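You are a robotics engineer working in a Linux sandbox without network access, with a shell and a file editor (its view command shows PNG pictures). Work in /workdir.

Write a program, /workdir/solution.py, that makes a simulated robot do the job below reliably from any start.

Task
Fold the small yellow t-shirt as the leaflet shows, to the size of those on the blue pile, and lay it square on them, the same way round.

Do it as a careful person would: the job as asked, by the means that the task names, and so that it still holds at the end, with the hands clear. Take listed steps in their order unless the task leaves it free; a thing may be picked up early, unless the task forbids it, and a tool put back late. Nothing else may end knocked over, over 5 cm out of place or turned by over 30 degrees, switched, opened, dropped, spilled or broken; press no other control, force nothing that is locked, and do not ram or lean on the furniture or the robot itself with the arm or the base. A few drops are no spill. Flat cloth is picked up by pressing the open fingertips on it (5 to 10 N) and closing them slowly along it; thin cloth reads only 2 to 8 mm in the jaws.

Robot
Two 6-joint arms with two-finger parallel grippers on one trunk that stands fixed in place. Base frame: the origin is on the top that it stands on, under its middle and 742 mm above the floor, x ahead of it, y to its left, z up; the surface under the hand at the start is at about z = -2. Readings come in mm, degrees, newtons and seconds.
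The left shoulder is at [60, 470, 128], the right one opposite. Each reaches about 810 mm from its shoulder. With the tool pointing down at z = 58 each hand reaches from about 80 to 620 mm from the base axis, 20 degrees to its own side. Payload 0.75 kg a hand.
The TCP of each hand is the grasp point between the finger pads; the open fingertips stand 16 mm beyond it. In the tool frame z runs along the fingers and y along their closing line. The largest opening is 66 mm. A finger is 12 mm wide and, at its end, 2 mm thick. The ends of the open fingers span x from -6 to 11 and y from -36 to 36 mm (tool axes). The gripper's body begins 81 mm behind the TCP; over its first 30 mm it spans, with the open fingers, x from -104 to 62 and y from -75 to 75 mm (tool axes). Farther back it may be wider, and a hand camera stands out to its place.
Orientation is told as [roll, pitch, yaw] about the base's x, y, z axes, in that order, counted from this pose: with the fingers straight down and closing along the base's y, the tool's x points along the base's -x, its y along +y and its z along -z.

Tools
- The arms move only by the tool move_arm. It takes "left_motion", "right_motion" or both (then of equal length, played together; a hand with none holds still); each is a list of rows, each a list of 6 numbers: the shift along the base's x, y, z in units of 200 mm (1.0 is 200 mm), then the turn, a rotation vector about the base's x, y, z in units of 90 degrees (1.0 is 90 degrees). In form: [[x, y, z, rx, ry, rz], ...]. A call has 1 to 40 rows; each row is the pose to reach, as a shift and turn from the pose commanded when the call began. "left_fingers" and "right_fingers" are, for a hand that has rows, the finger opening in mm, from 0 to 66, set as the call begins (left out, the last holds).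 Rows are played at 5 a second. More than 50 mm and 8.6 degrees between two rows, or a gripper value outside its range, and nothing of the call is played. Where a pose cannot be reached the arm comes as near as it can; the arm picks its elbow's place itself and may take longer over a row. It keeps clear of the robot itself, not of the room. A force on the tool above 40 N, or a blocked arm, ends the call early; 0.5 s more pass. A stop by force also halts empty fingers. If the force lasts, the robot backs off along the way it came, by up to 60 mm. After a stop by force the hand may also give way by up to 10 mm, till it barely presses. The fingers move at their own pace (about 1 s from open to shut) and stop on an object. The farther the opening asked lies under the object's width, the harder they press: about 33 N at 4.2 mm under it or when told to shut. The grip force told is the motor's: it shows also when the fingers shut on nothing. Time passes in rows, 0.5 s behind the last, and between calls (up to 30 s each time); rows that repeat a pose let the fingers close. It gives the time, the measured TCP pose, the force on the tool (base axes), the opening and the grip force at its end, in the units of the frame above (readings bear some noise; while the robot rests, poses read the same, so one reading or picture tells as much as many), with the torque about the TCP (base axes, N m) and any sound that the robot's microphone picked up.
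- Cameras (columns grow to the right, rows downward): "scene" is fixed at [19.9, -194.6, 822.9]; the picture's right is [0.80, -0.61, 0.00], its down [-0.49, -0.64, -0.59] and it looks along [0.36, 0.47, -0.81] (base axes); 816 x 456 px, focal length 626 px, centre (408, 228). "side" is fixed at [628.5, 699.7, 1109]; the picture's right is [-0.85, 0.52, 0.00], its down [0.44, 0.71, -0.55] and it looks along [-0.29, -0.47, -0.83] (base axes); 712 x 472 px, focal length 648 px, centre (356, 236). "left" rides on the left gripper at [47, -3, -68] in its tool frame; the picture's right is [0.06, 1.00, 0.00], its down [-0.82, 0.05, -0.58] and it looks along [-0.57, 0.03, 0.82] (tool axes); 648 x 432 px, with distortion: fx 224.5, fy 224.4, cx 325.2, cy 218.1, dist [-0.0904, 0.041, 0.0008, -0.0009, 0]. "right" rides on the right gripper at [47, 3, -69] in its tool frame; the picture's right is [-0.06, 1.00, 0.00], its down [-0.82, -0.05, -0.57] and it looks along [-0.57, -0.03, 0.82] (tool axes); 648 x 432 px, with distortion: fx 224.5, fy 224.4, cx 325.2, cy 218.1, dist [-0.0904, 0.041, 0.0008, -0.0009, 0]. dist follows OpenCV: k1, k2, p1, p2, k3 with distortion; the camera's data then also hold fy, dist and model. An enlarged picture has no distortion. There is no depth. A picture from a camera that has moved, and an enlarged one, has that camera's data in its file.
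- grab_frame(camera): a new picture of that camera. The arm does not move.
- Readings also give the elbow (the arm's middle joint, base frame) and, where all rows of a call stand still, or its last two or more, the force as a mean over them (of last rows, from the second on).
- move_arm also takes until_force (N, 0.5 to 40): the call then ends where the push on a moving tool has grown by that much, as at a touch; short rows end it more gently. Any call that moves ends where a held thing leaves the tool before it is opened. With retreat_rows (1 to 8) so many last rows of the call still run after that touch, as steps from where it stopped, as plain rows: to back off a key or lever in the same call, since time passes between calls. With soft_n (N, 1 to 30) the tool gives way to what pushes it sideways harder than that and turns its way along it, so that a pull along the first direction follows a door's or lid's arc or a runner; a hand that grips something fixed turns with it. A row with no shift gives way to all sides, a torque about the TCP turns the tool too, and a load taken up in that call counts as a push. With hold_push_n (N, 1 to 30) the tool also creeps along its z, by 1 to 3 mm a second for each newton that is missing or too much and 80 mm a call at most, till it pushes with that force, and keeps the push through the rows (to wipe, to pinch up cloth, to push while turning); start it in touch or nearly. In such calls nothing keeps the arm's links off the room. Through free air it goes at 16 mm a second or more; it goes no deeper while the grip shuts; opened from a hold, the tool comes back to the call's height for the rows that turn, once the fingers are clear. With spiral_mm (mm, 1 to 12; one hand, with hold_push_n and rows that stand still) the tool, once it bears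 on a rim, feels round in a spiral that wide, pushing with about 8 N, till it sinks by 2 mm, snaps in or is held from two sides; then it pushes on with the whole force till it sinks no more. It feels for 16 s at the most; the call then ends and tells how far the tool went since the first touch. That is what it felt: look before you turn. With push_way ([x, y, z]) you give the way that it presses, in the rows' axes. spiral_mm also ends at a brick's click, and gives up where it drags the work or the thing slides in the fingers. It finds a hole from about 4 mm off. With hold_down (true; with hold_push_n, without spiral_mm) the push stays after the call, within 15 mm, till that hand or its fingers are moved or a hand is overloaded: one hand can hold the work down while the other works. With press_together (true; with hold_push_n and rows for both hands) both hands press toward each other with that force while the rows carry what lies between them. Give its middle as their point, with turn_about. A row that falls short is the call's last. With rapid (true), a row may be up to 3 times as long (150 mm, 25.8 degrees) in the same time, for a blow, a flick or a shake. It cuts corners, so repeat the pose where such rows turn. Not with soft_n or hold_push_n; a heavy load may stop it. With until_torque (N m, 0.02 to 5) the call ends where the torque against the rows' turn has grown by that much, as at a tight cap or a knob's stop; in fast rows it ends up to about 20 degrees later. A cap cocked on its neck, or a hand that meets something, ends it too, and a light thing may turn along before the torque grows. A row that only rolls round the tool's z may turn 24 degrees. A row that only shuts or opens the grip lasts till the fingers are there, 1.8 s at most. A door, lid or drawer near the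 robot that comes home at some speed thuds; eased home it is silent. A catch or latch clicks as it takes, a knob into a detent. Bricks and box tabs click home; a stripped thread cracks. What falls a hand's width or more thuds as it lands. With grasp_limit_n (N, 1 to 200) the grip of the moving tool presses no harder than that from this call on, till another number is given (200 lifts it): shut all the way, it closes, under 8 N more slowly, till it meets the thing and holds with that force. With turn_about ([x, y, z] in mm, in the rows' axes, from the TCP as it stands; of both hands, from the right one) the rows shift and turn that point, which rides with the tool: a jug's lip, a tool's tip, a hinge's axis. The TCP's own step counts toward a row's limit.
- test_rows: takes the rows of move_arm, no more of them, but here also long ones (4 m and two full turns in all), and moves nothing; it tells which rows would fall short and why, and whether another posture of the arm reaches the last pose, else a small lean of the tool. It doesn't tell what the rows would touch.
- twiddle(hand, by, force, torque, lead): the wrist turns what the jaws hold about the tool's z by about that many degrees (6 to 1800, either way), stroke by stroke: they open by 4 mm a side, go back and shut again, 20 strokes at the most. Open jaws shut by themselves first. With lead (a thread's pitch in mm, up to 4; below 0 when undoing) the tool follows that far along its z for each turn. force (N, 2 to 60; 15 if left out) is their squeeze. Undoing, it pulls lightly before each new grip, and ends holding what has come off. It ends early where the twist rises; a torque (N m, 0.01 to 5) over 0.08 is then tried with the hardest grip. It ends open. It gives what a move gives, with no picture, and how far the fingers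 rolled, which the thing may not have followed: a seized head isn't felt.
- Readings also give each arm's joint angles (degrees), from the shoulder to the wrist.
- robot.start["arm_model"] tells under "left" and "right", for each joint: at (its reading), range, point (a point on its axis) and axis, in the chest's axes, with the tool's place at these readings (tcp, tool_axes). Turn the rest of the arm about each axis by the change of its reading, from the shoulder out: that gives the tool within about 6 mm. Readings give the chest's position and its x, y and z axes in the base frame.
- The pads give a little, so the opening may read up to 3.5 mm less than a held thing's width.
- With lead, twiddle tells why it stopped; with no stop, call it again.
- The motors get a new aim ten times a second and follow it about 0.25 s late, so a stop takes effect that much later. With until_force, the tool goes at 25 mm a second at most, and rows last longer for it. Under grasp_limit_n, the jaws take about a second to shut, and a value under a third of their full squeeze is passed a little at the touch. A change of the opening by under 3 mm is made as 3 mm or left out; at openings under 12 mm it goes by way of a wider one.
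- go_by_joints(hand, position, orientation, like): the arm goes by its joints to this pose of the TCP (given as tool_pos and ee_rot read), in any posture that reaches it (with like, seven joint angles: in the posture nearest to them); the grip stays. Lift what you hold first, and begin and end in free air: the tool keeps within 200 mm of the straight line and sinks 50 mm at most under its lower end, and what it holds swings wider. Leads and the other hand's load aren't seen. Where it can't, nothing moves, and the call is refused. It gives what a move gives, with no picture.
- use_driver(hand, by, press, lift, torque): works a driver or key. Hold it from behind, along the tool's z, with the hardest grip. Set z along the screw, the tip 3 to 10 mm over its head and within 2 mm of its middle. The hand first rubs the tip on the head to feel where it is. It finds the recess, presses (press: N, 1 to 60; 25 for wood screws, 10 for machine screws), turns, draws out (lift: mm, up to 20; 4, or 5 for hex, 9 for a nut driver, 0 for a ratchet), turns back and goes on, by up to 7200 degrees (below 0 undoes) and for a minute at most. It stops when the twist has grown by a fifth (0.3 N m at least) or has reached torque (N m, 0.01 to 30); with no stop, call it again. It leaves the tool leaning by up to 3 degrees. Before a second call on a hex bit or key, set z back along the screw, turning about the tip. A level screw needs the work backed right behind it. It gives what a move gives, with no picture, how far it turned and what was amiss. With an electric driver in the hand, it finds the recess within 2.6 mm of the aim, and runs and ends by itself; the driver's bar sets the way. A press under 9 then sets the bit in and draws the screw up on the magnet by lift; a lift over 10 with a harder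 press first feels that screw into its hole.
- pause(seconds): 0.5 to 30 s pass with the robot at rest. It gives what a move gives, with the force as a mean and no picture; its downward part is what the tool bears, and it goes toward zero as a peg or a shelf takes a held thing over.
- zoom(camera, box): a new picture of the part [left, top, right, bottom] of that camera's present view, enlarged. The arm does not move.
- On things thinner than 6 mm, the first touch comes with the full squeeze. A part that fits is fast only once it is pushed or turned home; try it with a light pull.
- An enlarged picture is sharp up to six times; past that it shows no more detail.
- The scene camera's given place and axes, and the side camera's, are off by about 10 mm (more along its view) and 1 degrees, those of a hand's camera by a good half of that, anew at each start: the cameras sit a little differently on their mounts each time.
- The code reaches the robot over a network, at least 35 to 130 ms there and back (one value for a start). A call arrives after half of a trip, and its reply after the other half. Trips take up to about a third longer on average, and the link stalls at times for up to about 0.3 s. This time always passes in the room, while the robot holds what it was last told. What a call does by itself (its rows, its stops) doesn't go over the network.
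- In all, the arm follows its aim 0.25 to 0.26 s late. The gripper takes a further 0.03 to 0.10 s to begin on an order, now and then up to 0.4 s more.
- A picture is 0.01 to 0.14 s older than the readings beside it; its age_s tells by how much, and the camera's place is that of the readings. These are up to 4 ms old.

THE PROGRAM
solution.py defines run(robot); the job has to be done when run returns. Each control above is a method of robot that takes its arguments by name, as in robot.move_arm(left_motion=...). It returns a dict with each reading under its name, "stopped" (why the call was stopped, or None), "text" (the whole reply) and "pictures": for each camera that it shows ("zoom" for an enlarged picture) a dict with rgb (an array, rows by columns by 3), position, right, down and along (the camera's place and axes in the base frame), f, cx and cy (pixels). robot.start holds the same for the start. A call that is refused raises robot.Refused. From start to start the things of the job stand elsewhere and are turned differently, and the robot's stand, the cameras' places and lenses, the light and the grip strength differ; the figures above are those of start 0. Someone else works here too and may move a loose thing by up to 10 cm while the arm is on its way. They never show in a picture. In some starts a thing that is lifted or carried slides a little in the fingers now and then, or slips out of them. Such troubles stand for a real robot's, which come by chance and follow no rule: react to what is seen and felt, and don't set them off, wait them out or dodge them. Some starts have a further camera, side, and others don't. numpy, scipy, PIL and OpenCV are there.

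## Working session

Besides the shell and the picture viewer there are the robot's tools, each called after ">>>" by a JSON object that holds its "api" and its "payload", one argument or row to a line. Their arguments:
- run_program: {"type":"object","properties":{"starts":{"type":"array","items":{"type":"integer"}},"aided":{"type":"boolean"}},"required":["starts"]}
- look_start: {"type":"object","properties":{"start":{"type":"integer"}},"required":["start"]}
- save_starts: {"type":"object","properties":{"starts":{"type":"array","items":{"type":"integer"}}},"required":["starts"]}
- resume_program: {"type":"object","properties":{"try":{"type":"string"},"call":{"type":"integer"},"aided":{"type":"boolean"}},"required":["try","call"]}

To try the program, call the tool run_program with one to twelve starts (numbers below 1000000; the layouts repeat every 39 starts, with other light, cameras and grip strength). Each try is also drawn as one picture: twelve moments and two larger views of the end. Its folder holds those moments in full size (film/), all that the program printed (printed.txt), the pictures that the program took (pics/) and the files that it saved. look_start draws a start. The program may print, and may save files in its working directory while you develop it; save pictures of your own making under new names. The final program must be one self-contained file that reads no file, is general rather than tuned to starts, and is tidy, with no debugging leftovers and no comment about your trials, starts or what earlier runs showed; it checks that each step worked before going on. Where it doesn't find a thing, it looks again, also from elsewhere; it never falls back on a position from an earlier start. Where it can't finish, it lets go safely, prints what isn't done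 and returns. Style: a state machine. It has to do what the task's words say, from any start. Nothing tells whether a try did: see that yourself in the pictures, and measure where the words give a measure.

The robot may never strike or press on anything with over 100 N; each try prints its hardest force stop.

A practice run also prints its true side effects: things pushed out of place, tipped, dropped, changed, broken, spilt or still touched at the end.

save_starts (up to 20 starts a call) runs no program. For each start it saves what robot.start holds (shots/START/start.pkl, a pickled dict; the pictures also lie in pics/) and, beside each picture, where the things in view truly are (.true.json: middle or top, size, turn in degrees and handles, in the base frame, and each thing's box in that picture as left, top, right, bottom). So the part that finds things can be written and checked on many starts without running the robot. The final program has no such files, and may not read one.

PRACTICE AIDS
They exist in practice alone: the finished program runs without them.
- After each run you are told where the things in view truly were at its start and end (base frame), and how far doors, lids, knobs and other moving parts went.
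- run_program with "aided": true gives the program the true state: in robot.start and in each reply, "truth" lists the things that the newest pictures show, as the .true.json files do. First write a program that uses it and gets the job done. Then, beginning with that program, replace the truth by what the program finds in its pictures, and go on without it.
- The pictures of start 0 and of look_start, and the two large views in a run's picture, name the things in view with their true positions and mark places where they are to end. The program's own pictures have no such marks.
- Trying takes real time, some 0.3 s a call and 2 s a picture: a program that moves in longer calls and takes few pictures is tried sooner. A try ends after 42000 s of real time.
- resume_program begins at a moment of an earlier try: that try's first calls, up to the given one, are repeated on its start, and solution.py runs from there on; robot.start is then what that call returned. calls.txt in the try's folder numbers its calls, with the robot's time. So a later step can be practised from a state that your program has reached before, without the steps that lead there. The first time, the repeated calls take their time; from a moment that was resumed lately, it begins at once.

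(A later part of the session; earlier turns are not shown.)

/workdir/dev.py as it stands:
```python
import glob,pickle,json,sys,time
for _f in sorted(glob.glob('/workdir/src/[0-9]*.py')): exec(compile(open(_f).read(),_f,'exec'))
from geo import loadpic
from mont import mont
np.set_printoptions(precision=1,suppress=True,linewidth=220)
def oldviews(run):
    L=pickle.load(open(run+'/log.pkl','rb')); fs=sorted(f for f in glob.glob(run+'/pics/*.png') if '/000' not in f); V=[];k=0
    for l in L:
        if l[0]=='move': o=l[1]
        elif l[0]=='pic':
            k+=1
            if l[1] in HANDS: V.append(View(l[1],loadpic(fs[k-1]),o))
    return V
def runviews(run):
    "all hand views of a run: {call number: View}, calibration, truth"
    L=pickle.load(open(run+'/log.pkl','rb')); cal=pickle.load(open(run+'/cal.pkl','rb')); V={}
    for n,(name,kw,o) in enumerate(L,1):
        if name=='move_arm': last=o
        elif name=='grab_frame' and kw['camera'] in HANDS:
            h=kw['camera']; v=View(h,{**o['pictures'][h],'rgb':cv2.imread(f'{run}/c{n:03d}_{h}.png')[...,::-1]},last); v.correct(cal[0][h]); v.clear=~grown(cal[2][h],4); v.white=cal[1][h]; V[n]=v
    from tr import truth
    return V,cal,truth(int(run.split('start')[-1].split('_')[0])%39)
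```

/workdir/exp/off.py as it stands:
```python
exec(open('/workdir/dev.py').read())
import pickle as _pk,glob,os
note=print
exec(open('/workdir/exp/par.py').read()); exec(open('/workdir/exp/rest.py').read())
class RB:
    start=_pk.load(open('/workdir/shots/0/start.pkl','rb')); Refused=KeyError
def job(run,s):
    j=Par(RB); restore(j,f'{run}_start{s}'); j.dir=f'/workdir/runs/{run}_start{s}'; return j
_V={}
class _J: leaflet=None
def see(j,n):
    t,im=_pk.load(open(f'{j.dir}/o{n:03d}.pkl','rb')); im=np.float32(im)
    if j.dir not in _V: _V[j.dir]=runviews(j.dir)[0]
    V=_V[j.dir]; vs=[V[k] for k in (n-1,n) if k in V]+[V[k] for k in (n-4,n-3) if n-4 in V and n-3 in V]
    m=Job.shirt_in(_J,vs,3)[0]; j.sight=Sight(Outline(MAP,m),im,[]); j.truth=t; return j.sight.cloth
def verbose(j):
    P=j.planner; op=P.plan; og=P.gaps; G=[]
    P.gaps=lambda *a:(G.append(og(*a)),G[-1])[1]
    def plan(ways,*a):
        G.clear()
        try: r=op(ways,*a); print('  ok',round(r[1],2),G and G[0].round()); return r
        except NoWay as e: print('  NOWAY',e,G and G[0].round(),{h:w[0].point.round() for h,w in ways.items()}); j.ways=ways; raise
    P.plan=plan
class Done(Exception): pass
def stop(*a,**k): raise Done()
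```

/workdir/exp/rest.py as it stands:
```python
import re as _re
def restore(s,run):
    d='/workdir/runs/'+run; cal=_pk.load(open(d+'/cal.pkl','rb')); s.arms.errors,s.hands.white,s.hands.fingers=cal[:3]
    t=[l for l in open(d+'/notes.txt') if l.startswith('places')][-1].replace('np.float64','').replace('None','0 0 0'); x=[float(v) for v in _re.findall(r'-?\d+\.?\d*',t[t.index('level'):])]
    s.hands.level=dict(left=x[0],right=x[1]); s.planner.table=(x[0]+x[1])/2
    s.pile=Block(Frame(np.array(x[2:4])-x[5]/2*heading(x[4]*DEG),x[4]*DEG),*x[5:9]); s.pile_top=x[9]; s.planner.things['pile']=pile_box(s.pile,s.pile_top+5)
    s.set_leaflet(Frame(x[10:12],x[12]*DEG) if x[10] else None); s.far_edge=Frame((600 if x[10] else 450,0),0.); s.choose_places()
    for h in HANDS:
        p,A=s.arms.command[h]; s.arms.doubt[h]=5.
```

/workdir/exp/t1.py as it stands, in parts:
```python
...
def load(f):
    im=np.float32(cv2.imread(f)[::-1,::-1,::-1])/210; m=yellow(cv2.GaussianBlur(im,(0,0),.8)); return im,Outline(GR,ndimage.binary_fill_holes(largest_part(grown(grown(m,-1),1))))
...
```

```bash
cd /workdir && cat fin.py; for r in 021 022 023 024; do echo == $r; python3 fin.py $r; done
```

```text
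# fin.py RUN : true measures of the laid shirt against the top blue shirt
import sys,glob,pickle,numpy as np
np.set_printoptions(precision=0,suppress=True,linewidth=200)
for d in sorted(glob.glob(f'runs/{sys.argv[1]}_start*')):
  L=pickle.load(open(d+'/log.pkl','rb')); y=b=None; ns=[]
  for l in open(d+'/notes.txt'):
    if l[0]=='#': n=int(l.split()[0][1:])
    if l.startswith('BLOCK laid') and l.split()[-1] in('finish','take_off'): ns.append((n,l.split()[-1]))
  for n,what in ns:
    for nm,kw,o in L[:n]:
        for t in o.get('truth') or []:
            if 'yellow' in t['name']: y=t
            if 'blue' in t['name'] and t['centre'][2]>17: b=t
    a=np.radians(b['yaw']+90); R=np.array([[np.cos(a),np.sin(a),0],[-np.sin(a),np.cos(a),0],[0,0,1]]); c=np.r_[b['centre'][:2],b['foot_top_z'][1]]
    f=lambda p:np.int_(np.round((np.array(p)-c)@R.T))
    if abs(f(y['centre'])).max()>60: continue
    C=f(y['corners']); C=C[np.argsort(np.arctan2(C[:,1],C[:,0]))]
    print(d[14:],n,what,'c',f(y['centre']),'corners',*C[:,:2],'hem',*f(y['own_corners'][:2])[:,:2],'neck',f(y['neck']),'top',y['top_z']-c[2])
== 021
== 022
1366 252 finish c [-20  -5  14] corners [-109  -84] [ 86 -82] [64 98] [-118   75] hem [79 46] [ 70 -21] neck [84  3  2] top 46.0
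1367 173 take_off c [-38  37   5] corners [  8 -91] [ 96 -44] [-55 180] [-169  119] hem [-90 109] [-49 174] neck [90 -4  1] top 39.0
1369 210 finish c [-15  -8  13] corners [-105  -81] [  88 -102] [73 97] [-107   70] hem [ 67 102] [ 83 -24] neck [82  2  9] top 40.0
1371 200 finish c [-20  -4  14] corners [-115  -87] [ 87 -85] [ 73 102] [-119   79] hem [88 69] [ 73 -40] neck [76  6  7] top 37.0
1372 230 finish c [-12  -2  13] corners [-96 -82] [106 -89] [90 93] [-113   61] hem [94 35] [ 96 -31] neck [77 30 18] top 39.0
1376 239 finish c [-35  -2  12] corners [-135  -76] [ 82 -80] [88 89] [-131   76] hem [80 25] [ 73 -16] neck [52 13  6] top 37.0
1377 278 finish c [-15  -4  13] corners [-125  -63] [ 77 -92] [90 83] [-94  86] hem [98 31] [ 75 -42] neck [82 -8  6] top 37.0
1385 217 finish c [-16  -6  15] corners [-110  -97] [ 80 -93] [78 82] [-96  86] hem [98 44] [78 -5] neck [ 82 -12  14] top 41.0
1388 245 finish c [-15  -3  13] corners [-108  -86] [102 -81] [98 88] [-112   82] hem [84 82] [ 68 -26] neck [82 -8  6] top 37.0
== 023
1404 218 take_off c [-17  -8  13] corners [-111  -92] [ 86 -93] [89 82] [-117   75] hem [81  5] [ 80 -40] neck [86 19 15] top 34.0
1406 217 take_off c [-36  49   3] corners [-39 -67] [ 74 -84] [-89 237] [-152  151] hem [-89 237] [-19 188] neck [ 42 -12  36] top 49.0
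1414 195 take_off c [-18  13  21] corners [-77 -77] [ 96 -86] [92 83] [-98  98] hem [88 45] [-32  24] neck [88 20  2] top 56.0
1422 247 take_off c [-35  -3  12] corners [-120  -88] [ 88 -83] [62 91] [-130   78] hem [66 25] [ 47 -33] neck [60  7  6] top 36.0
1422 406 take_off c [-28  -2  13] corners [-104 -100] [ 88 -89] [67 97] [-119   90] hem [68 42] [ 74 -39] neck [71  4  7] top 48.0
1426 188 take_off c [-39 -33  15] corners [-145  -96] [102 -71] [83 92] [-133   33] hem [94 38] [ 81 -19] neck [  4 -79  27] top 55.0
1428 248 finish c [-10 -10  15] corners [-107  -88] [ 94 -98] [85 86] [-109   72] hem [88 29] [ 80 -81] neck [93  9  3] top 39.0
1430 218 finish c [-12 -10  12] corners [-97 -99] [100 -90] [ 78 101] [-123   60] hem [92 50] [ 86 -33] neck [75 12  6] top 32.0
1438 196 take_off c [-7 -4 14] corners [ -84 -106] [115 -76] [81 97] [-109   89] hem [72 93] [ 88 -22] neck [104  -8   2] top 37.0
== 024
1443 233 finish c [-11 -13  13] corners [-109 -101] [ 95 -98] [85 77] [-116   71] hem [73 34] [ 75 -42] neck [100 -13   2] top 30.0
1444 202 take_off c [-8 -8 14] corners [ -95 -103] [106 -61] [93 85] [-112   60] hem [78 31] [ 68 -11] neck [96 18 11] top 37.0
1444 410 take_off c [-12  -8  16] corners [-97 -97] [ 85 -79] [94 79] [-107   67] hem [101  21] [ 60 -24] neck [86  9 17] top 50.0
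1445 259 take_off c [-54  -3   8] corners [-138  -82] [ 31 -89] [54 72] [-132   94] hem [32 12] [ 37 -56] neck [45 -9  4] top 43.0
1445 503 take_off c [-20 -16  17] corners [-104  -98] [ 87 -89] [81 65] [-108   71] hem [-35 -48] [ 81 -52] neck [ 79 -20  21] top 47.0
1448 201 take_off c [-3 -7 19] corners [-82 -82] [ 94 -78] [82 87] [-73  76] hem [78 55] [ 74 -26] neck [52  5 36] top 59.0
1448 425 take_off c [  5 -11  15] corners [ -79 -102] [114 -71] [89 93] [-90  58] hem [100  25] [ 79 -21] neck [99 27 14] top 41.0
1451 412 take_off c [-34  31  18] corners [-89 -61] [ 76 -70] [ 72 101] [-117  111] hem [75 50] [-68 134] neck [88  6  2] top 55.0
1452 357 take_off c [-15  -9  13] corners [ -92 -108] [100 -92] [73 93] [-116   59] hem [69 61] [ 94 -30] neck [79 33 16] top 41.0
1455 203 take_off c [-13  -7  14] corners [-103  -97] [ 89 -81] [71 99] [-109   68] hem [85 37] [ 70 -23] neck [90  0  7] top 41.0
1459 207 finish c [-9 -2 12] corners [-91 -91] [116 -76] [97 86] [-109   86] hem [90 14] [110 -32] neck [80 10 14] top 35.0
1459 353 finish c [-5  2 13] corners [-97 -77] [ 81 -90] [96 86] [-93  96] hem [62 45] [ 94 -34] neck [95 -8 11] top 36.0
1463 219 take_off c [ -6 -14  16] corners [-98 -93] [ 96 -83] [85 83] [-104   62] hem [92 31] [ 65 -63] neck [77  6 10] top 46.0
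1463 367 take_off c [-9 -4 14] corners [-104  -83] [ 83 -83] [84 82] [-104   78] hem [79 37] [ 58 -26] neck [ 94 -12  19] top 40.0
1467 206 take_off c [ 1 -2 18] corners [-76 -89] [ 99 -72] [92 88] [-88  70] hem [95 36] [81 -1] neck [25 -6 38] top 70.0
```

```bash
cd /workdir && cat folds.py; python3 folds.py 022 023 024 | cut -c1-220
```

```text
# folds.py RUN..: for each side fold: grips in the true frame, and the half widths that came of it
exec(open('/workdir/exp/off.py').read())
def edge(c,F,side,us):
    u,v=F.local(c.rim).T
    return np.array([(side*v[abs(u-x)<8]).max(initial=0) for x in us])
def frame(c,t,angle,side,half):
    """through the neck, and half from the edge opposite to side at the hem"""
    F=Frame(t['neck'][:2],angle)
    for _ in range(4): F=Frame(F.origin,F.angle+side*(edge(c,F,-side,[-360])[0]-half)/360)
    return Frame(F.place((-415,0)),F.angle)
US=(45,130,220,300,370); rows=[]; D=[]
for run in sys.argv[1:]:
  for d in sorted(glob.glob(f'runs/{run}_*')):
    L=pickle.load(open(d+'/log.pkl','rb'))
    if not os.path.exists(d+'/cal.pkl'): continue
    e=pickle.load(open(d+'/cal.pkl','rb'))[0]; ns=sorted(int(f[-7:-4]) for f in glob.glob(d+'/o*.pkl')); n=0; fl=[]
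    for l in open(d+'/notes.txt'):
        if l[0]=='#': n=int(l.split()[0][1:])
        if l.startswith('ROUND') and 'fold_side' in l: fl.append(n)
    class j: dir=d
    for f in fl:
        k=ns.index(f); done=0; half=158
        for a,b in zip(ns[k:k+5],ns[k+1:k+6]):
            c0=see(j,a); t0=j.truth; c1=see(j,b); t1=j.truth; P=[]
            for nm,kw,o in L[a:b]:
                if nm=='move_arm' and all(o[h+'_gripper_width']<12 for h in HANDS): P.append([forward(h,inverse(h,*read_pose(o,h))+e[h][:6]) for h in HANDS]); w=[o[h+'_gripper_width'] for h in HANDS]
            if not P or done==2: continue
            ang=bearing(np.array(t0['neck'][:2])-np.mean(t0['own_corners'][:2],0)[:2]); side=np.sign(Frame(t0['neck'][:2],ang).local([p for p,A in P[0]])[:,1].sum())
            F=frame(c0,t0,ang,side,half); G=frame(c1,t1,F.angle,side,half); o=np.argsort([F.local(p)[0] for p,A in P[0]])
            jaw=lambda A:int(side*wrap(2*(bearing(A[:,1])-F.angle-np.pi/2))/2/DEG)
            r=edge(c1,G,side,US); half=edge(c1,G,side,[55])[0]; done+=1
            tx=' '.join('%s(%3d %3d j%3d)>(%3d %3d j%3d z%2d) w%.1f'%('LR'[i],*(F.local(P[0][i][0])*[1,side]),jaw(P[0][i][1]),*(F.local(P[-1][i][0])*[1,side]),jaw(P[-1][i][1]),P[-1][i][0][2]-P[0][i][0][2],w[i]) for i in o)
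            cor=[(X.local(t['own_corners'][:2])*[1,side]) for X,t in((F,t0),(G,t1))]; i=cor[0][:,1].argmax(); sl=(F.local(t0['own_corners'][2:])*[1,side]); 
            D.append(dict(run=run,s=d[-4:],done=done,mir=F.along[0]>0,r=r,slid=(-side*F.local(G.origin)[1],-side*F.local(t1['neck'])[1]),H=[dict(h=i,g=F.local(P[0][i][0])*[1,side],l=F.local(P[-1][i][0])*[1,side],j=jaw(P[0][i][1]),z=P[-1][i][0][2]-P[0][i][0][2],reach=norm(P[0][i][0][:2]-SHOULDER[HANDS[i]][:2]),tow=-side*F.across@unit(SHOULDER[HANDS[i]][:2]-P[0][i][0][:2]),lean=-side*F.across@P[-1][i][1][:2,2],lean0=-side*F.across@P[0][i][1][:2,2],l1=F.local(P[1][i][0])*[1,side],z1=P[1][i][0][2]-P[0][i][0][2],w=w[i]) for i in o]))
            rows.append((done,'%d %s/%3d %s tip %3d corner %3d>%3d slid %2d %2d'%(done,d[-4:],a,tx,sl[:,1].max(),cor[0][i,1],cor[1][i,1],-side*F.local(G.origin)[1],-side*F.local(t1['neck'])[1]),np.int_(r)))
for r in sorted(rows,key=lambda r:r[0]): print(*r[1:])
pickle.dump(D,open('/tmp/folds.pkl','wb'))
```

```bash
cd /workdir && ls runs | tail -40; ls runs/024_start1443 | head -20; cat exp/off.py; df -h . /tmp; ls -la /tmp/*.pkl
```

```text
021_start1342
021_start1346
021_start1347
021_start1350
022_start1366
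022_start1367
022_start1369
022_start1370
022_start1371
022_start1372
022_start1376
022_start1377
022_start1382
022_start1385
022_start1388
022_start1395
023_start1404
023_start1406
023_start1412
023_start1413
023_start1414
023_start1420
023_start1422
023_start1426
023_start1428
023_start1430
023_start1435
023_start1438
024_start1443
024_start1444
024_start1445
024_start1448
024_start1451
024_start1452
024_start1455
024_start1459
024_start1463
024_start1467
024_start1474
024_start1477
c002_left.png
c003_right.png
c005_left.png
c006_right.png
c008_left.png
c009_right.png
c011_left.png
c012_right.png
c014_left.png
c015_right.png
c017_left.png
c018_right.png
c020_left.png
c021_right.png
c023_left.png
c024_right.png
c026_right.png
c037_left.png
c038_right.png
c047_left.png
exec(open('/workdir/dev.py').read())
import pickle as _pk,glob,os
note=print
exec(open('/workdir/exp/par.py').read()); exec(open('/workdir/exp/rest.py').read())
class RB:
    start=_pk.load(open('/workdir/shots/0/start.pkl','rb')); Refused=KeyError
def job(run,s):
    j=Par(RB); restore(j,f'{run}_start{s}'); j.dir=f'/workdir/runs/{run}_start{s}'; return j
_V={}
class _J: leaflet=None
def see(j,n):
    t,im=_pk.load(open(f'{j.dir}/o{n:03d}.pkl','rb')); im=np.float32(im)
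    if j.dir not in _V: _V[j.dir]=runviews(j.dir)[0]
    V=_V[j.dir]; vs=[V[k] for k in (n-1,n) if k in V]+[V[k] for k in (n-4,n-3) if n-4 in V and n-3 in V]
    m=Job.shirt_in(_J,vs,3)[0]; j.sight=Sight(Outline(MAP,m),im,[]); j.truth=t; return j.sight.cloth
def verbose(j):
    P=j.planner; op=P.plan; og=P.gaps; G=[]
    P.gaps=lambda *a:(G.append(og(*a)),G[-1])[1]
    def plan(ways,*a):
        G.clear()
        try: r=op(ways,*a); print('  ok',round(r[1],2),G and G[0].round()); return r
        except NoWay as e: print('  NOWAY',e,G and G[0].round(),{h:w[0].point.round() for h,w in ways.items()}); j.ways=ways; raise
    P.plan=plan
class Done(Exception): pass
def stop(*a,**k): raise Done()
Filesystem      Size  Used Avail Use% Mounted on
/dev/vda        252G   16G   66G  20% /
/dev/vda        252G   16G   66G  20% /
-rw-r--r-- 1 agent agent 18810286 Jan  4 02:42 /tmp/ba0.pkl
-rw-r--r-- 1 agent agent 18865262 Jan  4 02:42 /tmp/ba1.pkl
-rw-r--r-- 1 agent agent 18748261 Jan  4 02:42 /tmp/ba13.pkl
-rw-r--r-- 1 agent agent 18789870 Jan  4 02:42 /tmp/ba2.pkl
-rw-r--r-- 1 agent agent 18725861 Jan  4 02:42 /tmp/ba5.pkl
-rw-r--r-- 1 agent agent 18813102 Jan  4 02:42 /tmp/ba6.pkl
-rw-r--r-- 1 agent agent 18757550 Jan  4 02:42 /tmp/ba8.pkl
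-rw-r--r-- 1 agent agent 12724175 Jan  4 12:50 /tmp/bad.pkl
-rw-r--r-- 1 agent agent    31052 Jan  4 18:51 /tmp/folds.pkl
-rw-r--r-- 1 agent agent    51139 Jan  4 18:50 /tmp/folds_old.pkl
-rw-r--r-- 1 agent agent  5939859 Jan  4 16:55 /tmp/h1.pkl
-rw-r--r-- 1 agent agent 11781516 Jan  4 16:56 /tmp/h2.pkl
-rw-r--r-- 1 agent agent  1041384 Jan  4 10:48 /tmp/lag.pkl
-rw-r--r-- 1 agent agent      196 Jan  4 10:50 /tmp/pl0.pkl
-rw-r--r-- 1 agent agent      196 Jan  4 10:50 /tmp/pl1.pkl
-rw-r--r-- 1 agent agent      196 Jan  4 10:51 /tmp/pl10.pkl
-rw-r--r-- 1 agent agent      196 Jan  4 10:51 /tmp/pl11.pkl
-rw-r--r-- 1 agent agent      196 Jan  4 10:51 /tmp/pl12.pkl
-rw-r--r-- 1 agent agent      196 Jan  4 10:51 /tmp/pl13.pkl
-rw-r--r-- 1 agent agent      196 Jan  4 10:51 /tmp/pl14.pkl
-rw-r--r-- 1 agent agent      196 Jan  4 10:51 /tmp/pl15.pkl
-rw-r--r-- 1 agent agent      196 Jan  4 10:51 /tmp/pl16.pkl
-rw-r--r-- 1 agent agent      196 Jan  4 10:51 /tmp/pl17.pkl
-rw-r--r-- 1 agent agent      196 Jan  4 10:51 /tmp/pl18.pkl
-rw-r--r-- 1 agent agent      196 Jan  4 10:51 /tmp/pl19.pkl
-rw-r--r-- 1 agent agent      196 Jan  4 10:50 /tmp/pl2.pkl
-rw-r--r-- 1 agent agent      196 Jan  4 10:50 /tmp/pl20.pkl
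-rw-r--r-- 1 agent agent      196 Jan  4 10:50 /tmp/pl21.pkl
-rw-r--r-- 1 agent agent      196 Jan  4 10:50 /tmp/pl22.pkl
-rw-r--r-- 1 agent agent      196 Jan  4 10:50 /tmp/pl23.pkl
-rw-r--r-- 1 agent agent      196 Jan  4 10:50 /tmp/pl25.pkl
-rw-r--r-- 1 agent agent      196 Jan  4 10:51 /tmp/pl26.pkl
-rw-r--r-- 1 agent agent      196 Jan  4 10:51 /tmp/pl27.pkl
-rw-r--r-- 1 agent agent      196 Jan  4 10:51 /tmp/pl28.pkl
-rw-r--r-- 1 agent agent      196 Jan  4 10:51 /tmp/pl29.pkl
-rw-r--r-- 1 agent agent      196 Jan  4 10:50 /tmp/pl3.pkl
-rw-r--r-- 1 agent agent      196 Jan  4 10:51 /tmp/pl30.pkl
-rw-r--r-- 1 agent agent      196 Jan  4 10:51 /tmp/pl31.pkl
-rw-r--r-- 1 agent agent      196 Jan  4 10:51 /tmp/pl32.pkl
-rw-r--r-- 1 agent agent      196 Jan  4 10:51 /tmp/pl33.pkl
-rw-r--r-- 1 agent agent      196 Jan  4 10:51 /tmp/pl34.pkl
-rw-r--r-- 1 agent agent      196 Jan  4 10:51 /tmp/pl35.pkl
-rw-r--r-- 1 agent agent      196 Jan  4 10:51 /tmp/pl36.pkl
-rw-r--r-- 1 agent agent      196 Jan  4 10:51 /tmp/pl37.pkl
-rw-r--r-- 1 agent agent      196 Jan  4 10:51 /tmp/pl38.pkl
-rw-r--r-- 1 agent agent      196 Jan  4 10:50 /tmp/pl4.pkl
-rw-r--r-- 1 agent agent      196 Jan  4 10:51 /tmp/pl5.pkl
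-rw-r--r-- 1 agent agent      196 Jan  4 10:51 /tmp/pl6.pkl
-rw-r--r-- 1 agent agent      196 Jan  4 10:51 /tmp/pl7.pkl
-rw-r--r-- 1 agent agent      196 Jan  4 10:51 /tmp/pl8.pkl
-rw-r--r-- 1 agent agent      196 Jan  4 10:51 /tmp/pl9.pkl
-rw-r--r-- 1 agent agent    72763 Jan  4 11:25 /tmp/pts1170.pkl
-rw-r--r-- 1 agent agent    69019 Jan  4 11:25 /tmp/pts1171.pkl
-rw-r--r-- 1 agent agent    72859 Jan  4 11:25 /tmp/pts1173.pkl
-rw-r--r-- 1 agent agent    68923 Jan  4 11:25 /tmp/pts1174.pkl
-rw-r--r-- 1 agent agent    57178 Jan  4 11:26 /tmp/pts1175.pkl
-rw-r--r-- 1 agent agent    83203 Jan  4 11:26 /tmp/pts1176.pkl
-rw-r--r-- 1 agent agent    68803 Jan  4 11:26 /tmp/pts1177.pkl
-rw-r--r-- 1 agent agent    79555 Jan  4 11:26 /tmp/pts1181.pkl
-rw-r--r-- 1 agent agent    82099 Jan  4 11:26 /tmp/pts1182.pkl
-rw-r--r-- 1 agent agent    61954 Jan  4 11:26 /tmp/pts1193.pkl
-rw-r--r-- 1 agent agent    87235 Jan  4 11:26 /tmp/pts1210.pkl
-rw-r--r-- 1 agent agent    73627 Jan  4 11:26 /tmp/pts1212.pkl
-rw-r--r-- 1 agent agent    79243 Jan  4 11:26 /tmp/pts1213.pkl
-rw-r--r-- 1 agent agent    82675 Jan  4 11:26 /tmp/pts1215.pkl
-rw-r--r-- 1 agent agent    65386 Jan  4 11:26 /tmp/pts1216.pkl
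-rw-r--r-- 1 agent agent    66547 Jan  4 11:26 /tmp/pts1221.pkl
-rw-r--r-- 1 agent agent    83059 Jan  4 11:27 /tmp/pts1224.pkl
-rw-r--r-- 1 agent agent    65731 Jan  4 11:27 /tmp/pts1227.pkl
-rw-r--r-- 1 agent agent    63898 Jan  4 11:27 /tmp/pts1229.pkl
```

```bash
cd /workdir; free -m; (time python3 folds.py 024 > /tmp/f24.txt) 2>&1 | tail -5; echo rc $?; cut -c1-200 /tmp/f24.txt
```

```text
               total        used        free      shared  buff/cache   available
Mem:            3984         281        3775          13         103        3703
Swap:              0           0           0

real	0m55.979s
user	0m45.975s
sys	0m9.814s
rc 0
1 1443/124 L( 23 142 j  0)>( 17  58 j  0 z21) w3.4 R(324 227 j 14)>(335  11 j 14 z20) w3.8 tip 233 corner 144> 34 slid -10 -7 [86 89 89 89 90]
1 1443/337 L( 20 146 j -1)>( 16  56 j  0 z18) w2.2 R(332 169 j-16)>(340  38 j-31 z14) w3.2 tip 165 corner 150> 31 slid -12  2 [87 88 86 82 75]
1 1444/118 L(  8 131 j  3)>( 10  35 j  3 z14) w2.9 R(304 190 j  3)>(323   8 j  3 z14) w3.4 tip 196 corner 126>-10 slid -22  0 [55 60 67 73 85]
1 1444/338 L(  7 132 j  3)>( 11  37 j  3 z14) w2.7 R(282 185 j  4)>(304  13 j  4 z16) w3.4 tip 168 corner 125>  1 slid -21 -1 [55 65 69 78 87]
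1 1445/115 L( 33 128 j  1)>( 32  61 j  1 z15) w3.2 R(339 193 j 16)>(353  44 j 16 z13) w4.0 tip 208 corner 137> 21 slid -8 -5 [73 72 75 82 87]
1 1445/406 R( 52 138 j -1)>( 46  66 j-15 z17) w2.8 L(331 229 j -1)>(336 -17 j-15 z17) w1.9 tip 240 corner 142> 50 slid -14 -6 [91 79 80 80 81]
1 1448/124 L( 19 142 j  0)>( 15  51 j  0 z14) w2.5 R(336 177 j  0)>(347  15 j  0 z13) w3.4 tip 156 corner 143>  4 slid -14 -5 [70 76 76 83 87]
1 1448/329 R( 17 144 j  2)>( 16  44 j 17 z14) w2.2 L(320 196 j  1)>(334  35 j  1 z15) w4.0 tip 186 corner 129>-13 slid -14 -13 [71 79 84 88 89]
1 1451/123 L( 26 141 j -3)>( 18  58 j -2 z19) w2.0 R(317 220 j -3)>(317   1 j 11 z17) w3.6 tip 242 corner 154> 58 slid -11 -11 [94 97 94 93 92]
1 1451/318 L( 24 150 j -1)>( 19  44 j -1 z19) w3.9 R(322 216 j-31)>(327 -19 j-30 z 6) w2.0 tip 238 corner 152>  0 slid -20 -7 [62 65 68 72 75]
1 1452/256 L( 21 137 j  2)>( 20  57 j-12 z17) w3.2 R(302 206 j 17)>(319  38 j 17 z14) w4.0 tip 203 corner 135> 37 slid -15 -11 [ 79  83  92  96 107]
1 1455/111 L( 11 148 j  0)>(  9  51 j  0 z20) w2.5 R(321 230 j 30)>(330 -14 j 15 z 8) w2.5 tip 243 corner 155> 17 slid -12  0 [82 84 83 86 87]
1 1455/370 L( 19 145 j  0)>( 17  48 j  0 z21) w3.0 R(309 221 j 13)>(319 -12 j 14 z 7) w2.4 tip 234 corner 146> 35 slid -10  0 [ 88  92  94  98 101]
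1 1459/ 97 R( 29 130 j  1)>( 29  60 j  2 z15) w3.8 L(271 174 j  1)>(285  25 j  1 z12) w3.2 tip 144 corner 136> 21 slid -12 -5 [76 74 82 89 91]
1 1459/255 L( 32 122 j  0)>( 29  64 j 15 z13) w2.0 R(344 186 j 15)>(355  46 j 14 z12) w4.1 tip 171 corner 128> 50 slid -6 -12 [88 84 83 82 82]
1 1463/129 L(  8 148 j  0)>(  8  41 j  0 z17) w2.2 R(323 180 j  0)>(337  30 j  0 z12) w4.8 tip 182 corner 148>  6 slid -20 -6 [74 75 74 79 86]
1 1463/265 L( 19 123 j  2)>( 21  37 j  3 z20) w2.2 R(311 197 j  2)>(332  -9 j  2 z12) w2.2 tip 201 corner 125> 32 slid -6 -2 [74 76 79 84 84]
1 1467/111 L( 12 145 j  2)>( 11  49 j  2 z18) w2.4 R(333 193 j  2)>(350  10 j 16 z13) w3.2 tip 178 corner 146> -3 slid -14 -7 [70 72 76 80 84]
1 1474/100 L( 12 149 j -1)>(  7  55 j -1 z22) w2.2 R(324 188 j 13)>(333  41 j 14 z14) w4.8 tip 228 corner 152> 23 slid -16 -8 [ 91  94  95  97 100]
1 1474/207 L( 24 125 j  3)>( 25  52 j  3 z17) w2.2 R(299 194 j 18)>(320  32 j 19 z16) w3.1 tip 207 corner  91> 38 slid -11 -3 [ 80  90 102 100 101]
2 1443/152 L( 28 149 j -1)>( 22  54 j -1 z16) w2.9 R(335 150 j-62)>(343  74 j-61 z15) w3.8 tip 244 corner 158> 20 slid -21 -5 [ 85  91  92 149  98]
2 1443/363 L( 15 142 j  0)>( 13  43 j  1 z15) w3.0 R(326 153 j-73)>(337  70 j-73 z10) w3.0 tip 213 corner 151> 42 slid -16  0 [ 68  71  69 132  73]
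2 1444/143 L( 23 157 j -5)>( 14  88 j -4 z16) w4.3 R(319 242 j-49)>(310  22 j-49 z13) w2.9 tip 252 corner 172> 35 slid -19 -5 [87 87 82 72 67]
2 1444/362 L( 31 163 j -5)>( 19  88 j -6 z16) w2.1 R(336 201 j-36)>(328  22 j-35 z15) w2.4 tip 174 corner 174> 49 slid -12 -10 [93 90 80 69 61]
2 1445/145 L( 51 155 j-31)>( 45  70 j-31 z18) w2.8 R(346 239 j -1)>(347 -20 j -1 z16) w2.0 tip 246 corner 162> 37 slid -12 -13 [92 88 85 85 86]
2 1445/431 L( 50 153 j-28)>( 48  60 j-28 z11) w2.5 R(351 245 j  1)>(368 -16 j  2 z15) w2.0 tip 250 corner 156> 52 slid -7 -16 [69 74 83 87 90]
2 1448/146 L( 20 159 j -2)>( 12  70 j -1 z16) w2.1 R(309 238 j-64)>(309  37 j-63 z11) w4.0 tip 249 corner 174> 43 slid -17  7 [99 91 79 73 69]
2 1448/359 L( 33 155 j -3)>( 24  72 j -3 z18) w3.8 R(326 235 j-62)>(322  29 j-62 z13) w3.3 tip 249 corner 172> 30 slid -23 15 [93 89 79 71 68]
2 1451/180 L(-15 -66 j-56)>( -1 -123 j-57 z11) w2.4 R( 22 154 j 18)>( 48 106 j 32 z 0) w2.7 tip  -4 corner 130>123 slid 50 72 [173 171 164 185 213]
2 1451/343 L( 16 150 j -2)>(  9  78 j -2 z15) w2.7 R(301 195 j-61)>(307  60 j-62 z12) w3.6 tip 200 corner 154> 36 slid -18  9 [102 101  93  89  77]
2 1452/290 L( 47 150 j-62)>( 42  59 j-62 z20) w3.2 R(355 167 j -2)>(358 -14 j -2 z17) w4.0 tip 163 corner 141> 56 slid  3 -8 [79 74 67 65 59]
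2 1455/140 L( 19 154 j -1)>( 13  53 j -1 z16) w2.2 R(306 228 j-47)>(309  32 j-47 z 6) w3.9 tip 238 corner 164> 15 slid -20 14 [82 83 80 77 77]
2 1455/400 L( 28 148 j -3)>( 21  52 j -2 z16) w2.9 R(320 205 j-46)>(319  21 j-46 z 6) w3.4 tip 248 corner 169> 14 slid -23 23 [81 87 81 74 73]
2 1459/128 L( 44 151 j-31)>( 37  64 j-16 z14) w4.1 R(342 240 j -1)>(348 -31 j -1 z15) w2.6 tip 246 corner 152> 41 slid  8 -15 [79 87 87 89 89]
2 1459/279 L( 49 158 j-44)>( 45  43 j-43 z19) w3.8 R(341 233 j  1)>(355 -26 j  0 z12) w2.3 tip 240 corner 152> 25 slid -8 -9 [65 69 78 82 89]
2 1463/157 L( 35 159 j -1)>( 28  68 j  0 z16) w2.2 R(320 249 j-60)>(324  21 j-60 z 7) w2.8 tip 251 corner 167> 27 slid -25 32 [95 95 90 84 78]
2 1463/289 L( 36 148 j -2)>( 28  64 j -2 z18) w3.1 R(341 203 j-46)>(342  23 j-46 z 9) w2.2 tip 193 corner 154> 44 slid -7  0 [95 93 88 82 80]
2 1467/141 L( 31 150 j -1)>( 25  67 j -1 z18) w2.4 R(320 240 j-60)>(323  36 j-60 z16) w4.0 tip 247 corner 153> 22 slid -21  9 [89 85 81 78 81]
2 1474/130 L( 22 149 j -1)>( 16  40 j -1 z18) w2.7 R(327 146 j-62)>(336  59 j-62 z12) w3.0 tip 161 corner 162>  7 slid -26 -6 [ 70  73  93 108  64]
2 1474/238 L( 46 144 j -5)>( 34  58 j -4 z18) w2.2 R(335 162 j-66)>(335  35 j-65 z12) w3.4 tip 164 corner 139> 61 slid -9 -1 [88 83 75 85 62]
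```

```bash
cd /workdir && cat > exp/f3.py <<'E'
import pickle,numpy as np,sys
D=pickle.load(open('/tmp/folds_old.pkl','rb'))+pickle.load(open('/tmp/folds.pkl','rb'))
for done in (1,2):
  for mir in (False,True):
    print('== side',done,'mir',mir)
    for d in D:
        if d['done']==done and d['mir']==mir:
            a,b=d['H']
            print(d['run'],d['s'],'cor %3d %3d>%3d z%2d w%.1f j%3d'%(*a['g'],a['l'][1],a['z'],a['w'],a['j']),'| cuff %3d %3d>%3d %3d j%3d z%2d w%.1f re%3d ln%5.2f'%(*b['g'],*b['l'],b['j'],b['z'],b['w'],b['reach'],b['lean']),np.int_(d['slid']),np.int_(d['r']))
E
python3 exp/f3.py
```

```text
== side 1 mir False
021 1327 cor  21 148> 51 z15 w2.6 j-17 | cuff 310 182>317  12 j -1 z12 w2.2 re412 ln-0.04 [-17  -5] [76 83 83 84 84]
021 1330 cor   8 145> 45 z18 w2.3 j  2 | cuff 319 175>335  49 j  2 z16 w4.2 re433 ln 0.01 [-18  -4] [ 81  87  91  96 101]
021 1332 cor  18 140> 51 z 9 w2.3 j-10 | cuff 322 157>339  83 j  3 z20 w3.8 re440 ln-0.31 [-14  -4] [ 80  97 106 134 122]
021 1333 cor  14 140> 42 z21 w2.3 j  0 | cuff 330 182>341  20 j-13 z12 w3.7 re430 ln 0.04 [-16  -5] [64 68 71 70 72]
021 1338 cor  19 150> 49 z23 w2.2 j  0 | cuff 324 225>332 -16 j 15 z11 w2.2 re400 ln 0.26 [-8  4] [90 94 96 95 96]
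021 1346 cor  18 152> 50 z19 w2.2 j-16 | cuff 330 162>340  48 j  0 z15 w3.2 re411 ln-0.33 [-15  -1] [87 87 80 90 96]
021 1347 cor  10 139> 32 z22 w2.2 j-12 | cuff 323 137>337  52 j  1 z15 w1.8 re440 ln-0.28 [-22  -1] [ 80  77  89 114 108]
021 1350 cor  27 145> 52 z21 w1.9 j-16 | cuff 317 192>331  17 j 16 z19 w4.3 re408 ln 0.00 [-10  -3] [88 87 88 91 88]
022 1366 cor  15 141> 57 z19 w2.6 j-13 | cuff 320 187>333  27 j  0 z18 w4.8 re403 ln 0.00 [-18  -9] [79 80 79 81 85]
022 1369 cor  13 148> 62 z19 w2.3 j-14 | cuff 328 215>337   8 j-45 z11 w2.6 re390 ln 0.08 [-25   2] [70 75 76 79 86]
022 1370 cor  15 140> 60 z20 w4.1 j-14 | cuff 319 191>334  34 j  1 z16 w3.7 re383 ln-0.25 [-14  -3] [ 88  92  92  97 103]
022 1371 cor  16 150> 60 z16 w3.5 j-15 | cuff 319 190>330  26 j  0 z14 w3.5 re403 ln 0.00 [-19  -9] [77 80 83 84 86]
022 1372 cor  14 140> 54 z19 w3.1 j  2 | cuff 286 211>308  23 j 18 z16 w3.6 re435 ln 0.13 [-15  -7] [73 75 82 89 95]
022 1376 cor   9 152> 54 z26 w1.9 j-11 | cuff 326 221>346  24 j  2 z14 w1.9 re360 ln 0.00 [-30  -3] [ 80  72  74  90 103]
022 1377 cor  34 153> 55 z19 w2.2 j -3 | cuff 340 190>338 -10 j 11 z11 w2.9 re409 ln 0.06 [-12  12] [85 86 83 78 71]
022 1385 cor  14 146> 55 z22 w3.2 j-14 | cuff 315 208>328  12 j  0 z10 w3.0 re400 ln 0.01 [-15 -10] [83 85 84 85 88]
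022 1388 cor  37 153> 63 z18 w2.3 j -2 | cuff 310 217>313  -6 j -1 z15 w2.6 re575 ln-0.28 [ -5 -10] [98 92 92 88 88]
022 1395 cor  15 150> 62 z14 w4.6 j-16 | cuff 321 215>325  -7 j-16 z16 w2.3 re387 ln 0.14 [-18 -13] [78 82 76 76 77]
023 1404 cor  31 154> 57 z17 w2.3 j -2 | cuff 336 196>341  21 j -2 z15 w3.2 re435 ln 0.27 [-12   0] [ 96  96  98 102 107]
023 1414 cor  12 147> 55 z18 w2.8 j  0 | cuff 323 187>335  37 j  0 z16 w3.1 re393 ln 0.01 [-17  -1] [ 79  88  95  99 103]
023 1422 cor  16 138> 57 z17 w2.6 j  1 | cuff 310 195>324  17 j  1 z16 w2.5 re410 ln-0.02 [-10  -3] [84 85 85 86 86]
023 1422 cor  12 111> 57 z17 w4.2 j  0 | cuff 322 182>332  43 j  0 z15 w3.2 re419 ln-0.03 [-2 -9] [78 78 80 85 85]
023 1426 cor  16 146> 59 z21 w2.2 j  1 | cuff 321 187>334  30 j  1 z12 w4.5 re428 ln-0.02 [-15  -6] [78 81 83 86 92]
023 1428 cor  24 142> 60 z14 w2.3 j  1 | cuff 329 179>341  40 j  0 z15 w3.5 re408 ln-0.04 [-13  -8] [86 89 86 87 91]
023 1430 cor  23 147> 56 z21 w2.5 j  2 | cuff 336 192>353  22 j  1 z13 w3.1 re430 ln 0.04 [-14  -5] [81 82 82 85 88]
023 1435 cor  21 152> 62 z19 w2.6 j -1 | cuff 270 198>275  22 j 13 z13 w2.6 re469 ln 0.27 [-7 -4] [99 97 92 95 97]
024 1443 cor  23 142> 58 z21 w3.4 j  0 | cuff 324 227>335  11 j 14 z20 w3.8 re437 ln 0.37 [-10  -7] [86 89 89 89 90]
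024 1443 cor  20 146> 56 z18 w2.2 j -1 | cuff 332 169>340  38 j-16 z14 w3.2 re475 ln 0.14 [-12   2] [87 88 86 82 75]
024 1444 cor   8 131> 35 z14 w2.9 j  3 | cuff 304 190>323   8 j  3 z14 w3.4 re397 ln-0.03 [-22   0] [55 60 67 73 85]
024 1444 cor   7 132> 37 z14 w2.7 j  3 | cuff 282 185>304  13 j  4 z16 w3.4 re404 ln-0.00 [-21  -1] [55 65 69 78 87]
024 1448 cor  19 142> 51 z14 w2.5 j  0 | cuff 336 177>347  15 j  0 z13 w3.4 re403 ln-0.06 [-14  -5] [70 76 76 83 87]
024 1448 cor  17 144> 44 z14 w2.2 j  2 | cuff 320 196>334  35 j  1 z15 w4.0 re569 ln-0.27 [-14 -13] [71 79 84 88 89]
024 1451 cor  26 141> 58 z19 w2.0 j -3 | cuff 317 220>317   1 j -3 z17 w3.6 re441 ln 0.34 [-11 -11] [94 97 94 93 92]
024 1451 cor  24 150> 44 z19 w3.9 j -1 | cuff 322 216>327 -19 j-31 z 6 w2.0 re454 ln 0.43 [-20  -7] [62 65 68 72 75]
024 1455 cor  11 148> 51 z20 w2.5 j  0 | cuff 321 230>330 -14 j 30 z 8 w2.5 re397 ln 0.28 [-12   0] [82 84 83 86 87]
024 1455 cor  19 145> 48 z21 w3.0 j  0 | cuff 309 221>319 -12 j 13 z 7 w2.4 re401 ln 0.28 [-10   0] [ 88  92  94  98 101]
024 1463 cor   8 148> 41 z17 w2.2 j  0 | cuff 323 180>337  30 j  0 z12 w4.8 re413 ln-0.04 [-20  -6] [74 75 74 79 86]
024 1463 cor  19 123> 37 z20 w2.2 j  2 | cuff 311 197>332  -9 j  2 z12 w2.2 re416 ln 0.25 [-6 -2] [74 76 79 84 84]
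024 1467 cor  12 145> 49 z18 w2.4 j  2 | cuff 333 193>350  10 j  2 z13 w3.2 re416 ln 0.06 [-14  -7] [70 72 76 80 84]
024 1474 cor  12 149> 55 z22 w2.2 j -1 | cuff 324 188>333  41 j 13 z14 w4.8 re459 ln 0.09 [-16  -8] [ 91  94  95  97 100]
024 1474 cor  24 125> 52 z17 w2.2 j  3 | cuff 299 194>320  32 j 18 z16 w3.1 re466 ln 0.12 [-11  -3] [ 80  90 102 100 101]
== side 1 mir True
021 1328 cor  25 143> 46 z18 w2.4 j  0 | cuff 317 233>320 -26 j 29 z10 w2.9 re660 ln-0.41 [-10 -17] [68 69 62 61 56]
021 1342 cor  36 147> 46 z20 w3.0 j  0 | cuff 338 223>348 -15 j  0 z19 w3.7 re485 ln 0.17 [-12 -10] [70 72 72 73 74]
022 1367 cor  23 139> 62 z17 w2.4 j  0 | cuff 327 235>341  -5 j 30 z 9 w2.4 re660 ln-0.41 [ -9 -13] [65 84 87 85 89]
023 1406 cor  25 141> 52 z18 w2.9 j  1 | cuff 329 212>343  23 j 31 z13 w4.6 re647 ln-0.33 [-17 -20] [66 63 68 71 74]
023 1413 cor  24 140> 58 z18 w3.5 j  1 | cuff 326 238>342   0 j 31 z12 w4.9 re635 ln-0.33 [ -8 -18] [75 75 74 70 68]
023 1420 cor  19 140> 54 z16 w2.6 j  1 | cuff 323 231>340  13 j 32 z10 w3.2 re665 ln-0.41 [-19   6] [71 69 70 68 66]
023 1438 cor  38 142> 65 z19 w2.4 j -3 | cuff 347 183>348  28 j 11 z12 w4.0 re610 ln-0.31 [-13 -19] [76 75 72 68 63]
024 1445 cor  33 128> 61 z15 w3.2 j  1 | cuff 339 193>353  44 j 16 z13 w4.0 re641 ln-0.31 [-8 -5] [73 72 75 82 87]
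024 1445 cor  52 138> 66 z17 w2.8 j -1 | cuff 331 229>336 -17 j -1 z17 w1.9 re459 ln 0.12 [-14  -6] [91 79 80 80 81]
024 1452 cor  21 137> 57 z17 w3.2 j  2 | cuff 302 206>319  38 j 17 z14 w4.0 re596 ln-0.32 [-15 -11] [ 79  83  92  96 107]
024 1459 cor  29 130> 60 z15 w3.8 j  1 | cuff 271 174>285  25 j  1 z12 w3.2 re461 ln-0.02 [-12  -5] [76 74 82 89 91]
024 1459 cor  32 122> 64 z13 w2.0 j  0 | cuff 344 186>355  46 j 15 z12 w4.1 re655 ln-0.34 [ -6 -12] [88 84 83 82 82]
== side 2 mir False
021 1327 cor  16 152> 60 z16 w2.6 j-32 | cuff 310 237>316 -27 j  0 z17 w5.0 re288 ln-0.02 [-16 -20] [74 75 76 77 80]
021 1330 cor  28 153> 59 z19 w3.0 j -3 | cuff 325 169>322  20 j-34 z14 w3.4 re658 ln-0.43 [-19 -15] [72 67 62 64 57]
021 1332 cor  45 144> 87 z25 w2.6 j-39 | cuff 339 109>335  27 j-10 z16 w4.0 re360 ln-0.57 [-11 -20] [ 91  73  58 111  52]
021 1333 cor  36 160> 70 z19 w2.3 j-17 | cuff 317 227>321 -10 j -2 z15 w4.1 re314 ln-0.03 [-12  -5] [77 87 84 86 88]
021 1338 cor  22 145> 51 z14 w2.6 j -2 | cuff 309 241>311 -52 j-62 z 7 w2.7 re719 ln-0.42 [-14   4] [73 70 61 56 49]
021 1346 cor  31 152> 48 z23 w2.7 j  0 | cuff 333 178>344  34 j-29 z14 w3.4 re630 ln-0.31 [-18 -16] [74 75 77 78 80]
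021 1347 cor   2 148> 33 z21 w2.2 j  6 | cuff 309 179>329  90 j -8 z19 w2.1 re605 ln-0.29 [-27 -10] [ 63  74  89 121 121]
021 1350 cor  25 141> 51 z16 w2.5 j  0 | cuff 306 231>319 -30 j-47 z16 w3.1 re705 ln-0.43 [-18  -3] [73 66 61 61 61]
022 1366 cor  15 151> 63 z16 w2.9 j-31 | cuff 308 235>319  -4 j  0 z15 w3.2 re287 ln-0.29 [ -8 -14] [62 81 83 88 92]
022 1369 cor  20 158> 85 z20 w2.3 j -2 | cuff 310 248>306  -7 j-62 z10 w3.5 re722 ln-0.53 [-38  28] [76 78 80 76 71]
022 1370 cor  24 146> 66 z11 w3.7 j-46 | cuff 305 230>306 -16 j -2 z15 w2.2 re281 ln-0.29 [  0 -21] [90 85 84 83 84]
022 1371 cor  30 143> 77 z13 w2.4 j -2 | cuff 282 215>282  -3 j-31 z12 w2.2 re686 ln-0.31 [-18  -5] [99 88 85 82 81]
022 1372 cor  26 147> 83 z17 w3.6 j -3 | cuff 320 215>313 -14 j-66 z13 w3.9 re742 ln-0.65 [-17  -8] [87 72 63 55 49]
022 1376 cor  37 168> 83 z18 w3.3 j -5 | cuff 332 236>314 -16 j-51 z13 w2.6 re679 ln-0.45 [-12  26] [97 96 89 76 65]
022 1377 cor  15 136> 66 z16 w2.5 j  1 | cuff 307 241>325  -1 j-58 z 7 w2.5 re709 ln-0.55 [-23  35] [85 86 86 80 75]
022 1385 cor  23 159> 59 z13 w2.8 j-46 | cuff 325 235>334   0 j  0 z13 w3.7 re280 ln-0.31 [-13 -15] [58 66 80 87 94]
022 1388 cor  19 144> 52 z11 w3.0 j-28 | cuff 315 239>332  -1 j  1 z14 w4.2 re279 ln-0.31 [ -3 -17] [ 57  80  91  96 102]
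022 1395 cor  15 148> 67 z16 w2.3 j  0 | cuff 300 236>310   6 j-45 z10 w3.8 re708 ln-0.52 [-22  12] [65 70 70 68 63]
023 1404 cor  24 133> 49 z17 w3.5 j -1 | cuff 318 163>326  65 j-61 z13 w3.0 re715 ln-0.51 [-12  -4] [ 71  73  72 130  71]
023 1414 cor  19 155> 62 z16 w2.2 j -4 | cuff 311 233>306  25 j-64 z14 w3.9 re712 ln-0.53 [-16   4] [97 91 83 77 75]
023 1422 cor  14 144> 50 z15 w2.6 j -2 | cuff 282 209>287  36 j-46 z16 w3.2 re690 ln-0.52 [-11  -3] [85 85 85 85 90]
023 1422 cor  26 149> 54 z17 w2.7 j -2 | cuff 312 230>313  30 j-61 z16 w2.9 re703 ln-0.54 [-11  -2] [93 88 89 87 84]
023 1426 cor  24 146> 59 z15 w2.1 j -2 | cuff 261 189>267  33 j-32 z 6 w3.0 re707 ln-0.46 [-16   0] [86 83 77 79 81]
023 1428 cor  25 153> 49 z14 w2.0 j -1 | cuff 317 235>322  29 j-60 z17 w3.1 re714 ln-0.52 [-13   0] [89 87 85 84 84]
023 1430 cor  29 143> 61 z18 w2.5 j -2 | cuff 312 238>315  17 j-60 z11 w4.5 re721 ln-0.53 [-18  28] [86 90 84 77 70]
023 1435 cor  17 127> 46 z17 w2.6 j  0 | cuff 293 192>303  63 j-59 z 5 w4.3 re745 ln-0.62 [ -7 -19] [84 86 85 85 90]
024 1443 cor  28 149> 54 z16 w2.9 j -1 | cuff 335 150>343  74 j-62 z15 w3.8 re718 ln-0.63 [-21  -5] [ 85  91  92 149  98]
024 1443 cor  15 142> 43 z15 w3.0 j  0 | cuff 326 153>337  70 j-73 z10 w3.0 re729 ln-0.65 [-16   0] [ 68  71  69 132  73]
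024 1444 cor  23 157> 88 z16 w4.3 j -5 | cuff 319 242>310  22 j-49 z13 w2.9 re697 ln-0.51 [-19  -5] [87 87 82 72 67]
024 1444 cor  31 163> 88 z16 w2.1 j -5 | cuff 336 201>328  22 j-36 z15 w2.4 re656 ln-0.40 [-12 -10] [93 90 80 69 61]
024 1448 cor  20 159> 70 z16 w2.1 j -2 | cuff 309 238>309  37 j-64 z11 w4.0 re712 ln-0.57 [-17   7] [99 91 79 73 69]
024 1448 cor  33 155> 72 z18 w3.8 j -3 | cuff 326 235>322  29 j-62 z13 w3.3 re711 ln-0.51 [-23  15] [93 89 79 71 68]
024 1451 cor -15 -66>-123 z11 w2.4 j-56 | cuff  22 154> 48 106 j 18 z 0 w2.7 re672 ln 0.47 [50 72] [173 171 164 185 213]
024 1451 cor  16 150> 78 z15 w2.7 j -2 | cuff 301 195>307  60 j-61 z12 w3.6 re730 ln-0.51 [-18   9] [102 101  93  89  77]
024 1455 cor  19 154> 53 z16 w2.2 j -1 | cuff 306 228>309  32 j-47 z 6 w3.9 re711 ln-0.52 [-20  14] [82 83 80 77 77]
024 1455 cor  28 148> 52 z16 w2.9 j -3 | cuff 320 205>319  21 j-46 z 6 w3.4 re703 ln-0.51 [-23  23] [81 87 81 74 73]
024 1463 cor  35 159> 68 z16 w2.2 j -1 | cuff 320 249>324  21 j-60 z 7 w2.8 re708 ln-0.53 [-25  32] [95 95 90 84 78]
024 1463 cor  36 148> 64 z18 w3.1 j -2 | cuff 341 203>342  23 j-46 z 9 w2.2 re669 ln-0.42 [-7  0] [95 93 88 82 80]
024 1467 cor  31 150> 67 z18 w2.4 j -1 | cuff 320 240>323  36 j-60 z16 w4.0 re727 ln-0.52 [-21   9] [89 85 81 78 81]
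024 1474 cor  22 149> 40 z18 w2.7 j -1 | cuff 327 146>336  59 j-62 z12 w3.0 re733 ln-0.63 [-26  -6] [ 70  73  93 108  64]
024 1474 cor  46 144> 58 z18 w2.2 j -5 | cuff 335 162>335  35 j-66 z12 w3.4 re733 ln-0.64 [-9 -1] [88 83 75 85 62]
== side 2 mir True
021 1328 cor  31 151> 72 z23 w3.6 j-43 | cuff 345 231>357  17 j  1 z16 w3.4 re333 ln-0.31 [ -1 -17] [ 84  85  96  97 101]
021 1342 cor  36 149> 60 z18 w3.7 j-44 | cuff 310 221>326   2 j  1 z16 w2.3 re320 ln-0.31 [ -2 -11] [86 82 91 93 96]
022 1367 cor  39 159> 49 z19 w2.7 j-45 | cuff 340 234>351  -2 j  0 z15 w1.8 re335 ln-0.31 [-14 -16] [73 74 81 87 92]
023 1406 cor  38 155> 83 z23 w2.8 j-31 | cuff 316 222>322  18 j -1 z13 w3.5 re336 ln-0.31 [ -9 -14] [ 85  90  94  97 101]
023 1413 cor  34 136> 59 z17 w2.9 j-57 | cuff 304 196>320  37 j  2 z14 w2.3 re263 ln-0.57 [ 11 -10] [ 78  81 100 103 119]
023 1420 cor  32 155> 67 z16 w2.9 j-45 | cuff 311 217>319  20 j  0 z14 w3.5 re276 ln-0.56 [-5 24] [ 74  88  98 103 110]
023 1438 cor  18 145> 61 z21 w3.7 j-57 | cuff 302 233>321  22 j  2 z15 w2.6 re274 ln-0.57 [-4 -5] [ 67  94 102 109 117]
024 1445 cor  51 155> 70 z18 w2.8 j-31 | cuff 346 239>347 -20 j -1 z16 w2.0 re361 ln-0.01 [-12 -13] [92 88 85 85 86]
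024 1445 cor  50 153> 60 z11 w2.5 j-28 | cuff 351 245>368 -16 j  1 z15 w2.0 re376 ln-0.02 [ -7 -16] [69 74 83 87 90]
024 1452 cor  47 150> 59 z20 w3.2 j-62 | cuff 355 167>358 -14 j -2 z17 w4.0 re305 ln-0.57 [ 3 -8] [79 74 67 65 59]
024 1459 cor  44 151> 64 z14 w4.1 j-31 | cuff 342 240>348 -31 j -1 z15 w2.6 re329 ln-0.02 [  8 -15] [79 87 87 89 89]
024 1459 cor  49 158> 43 z19 w3.8 j-44 | cuff 341 233>355 -26 j  1 z12 w2.3 re337 ln-0.04 [-8 -9] [65 69 78 82 89]
```

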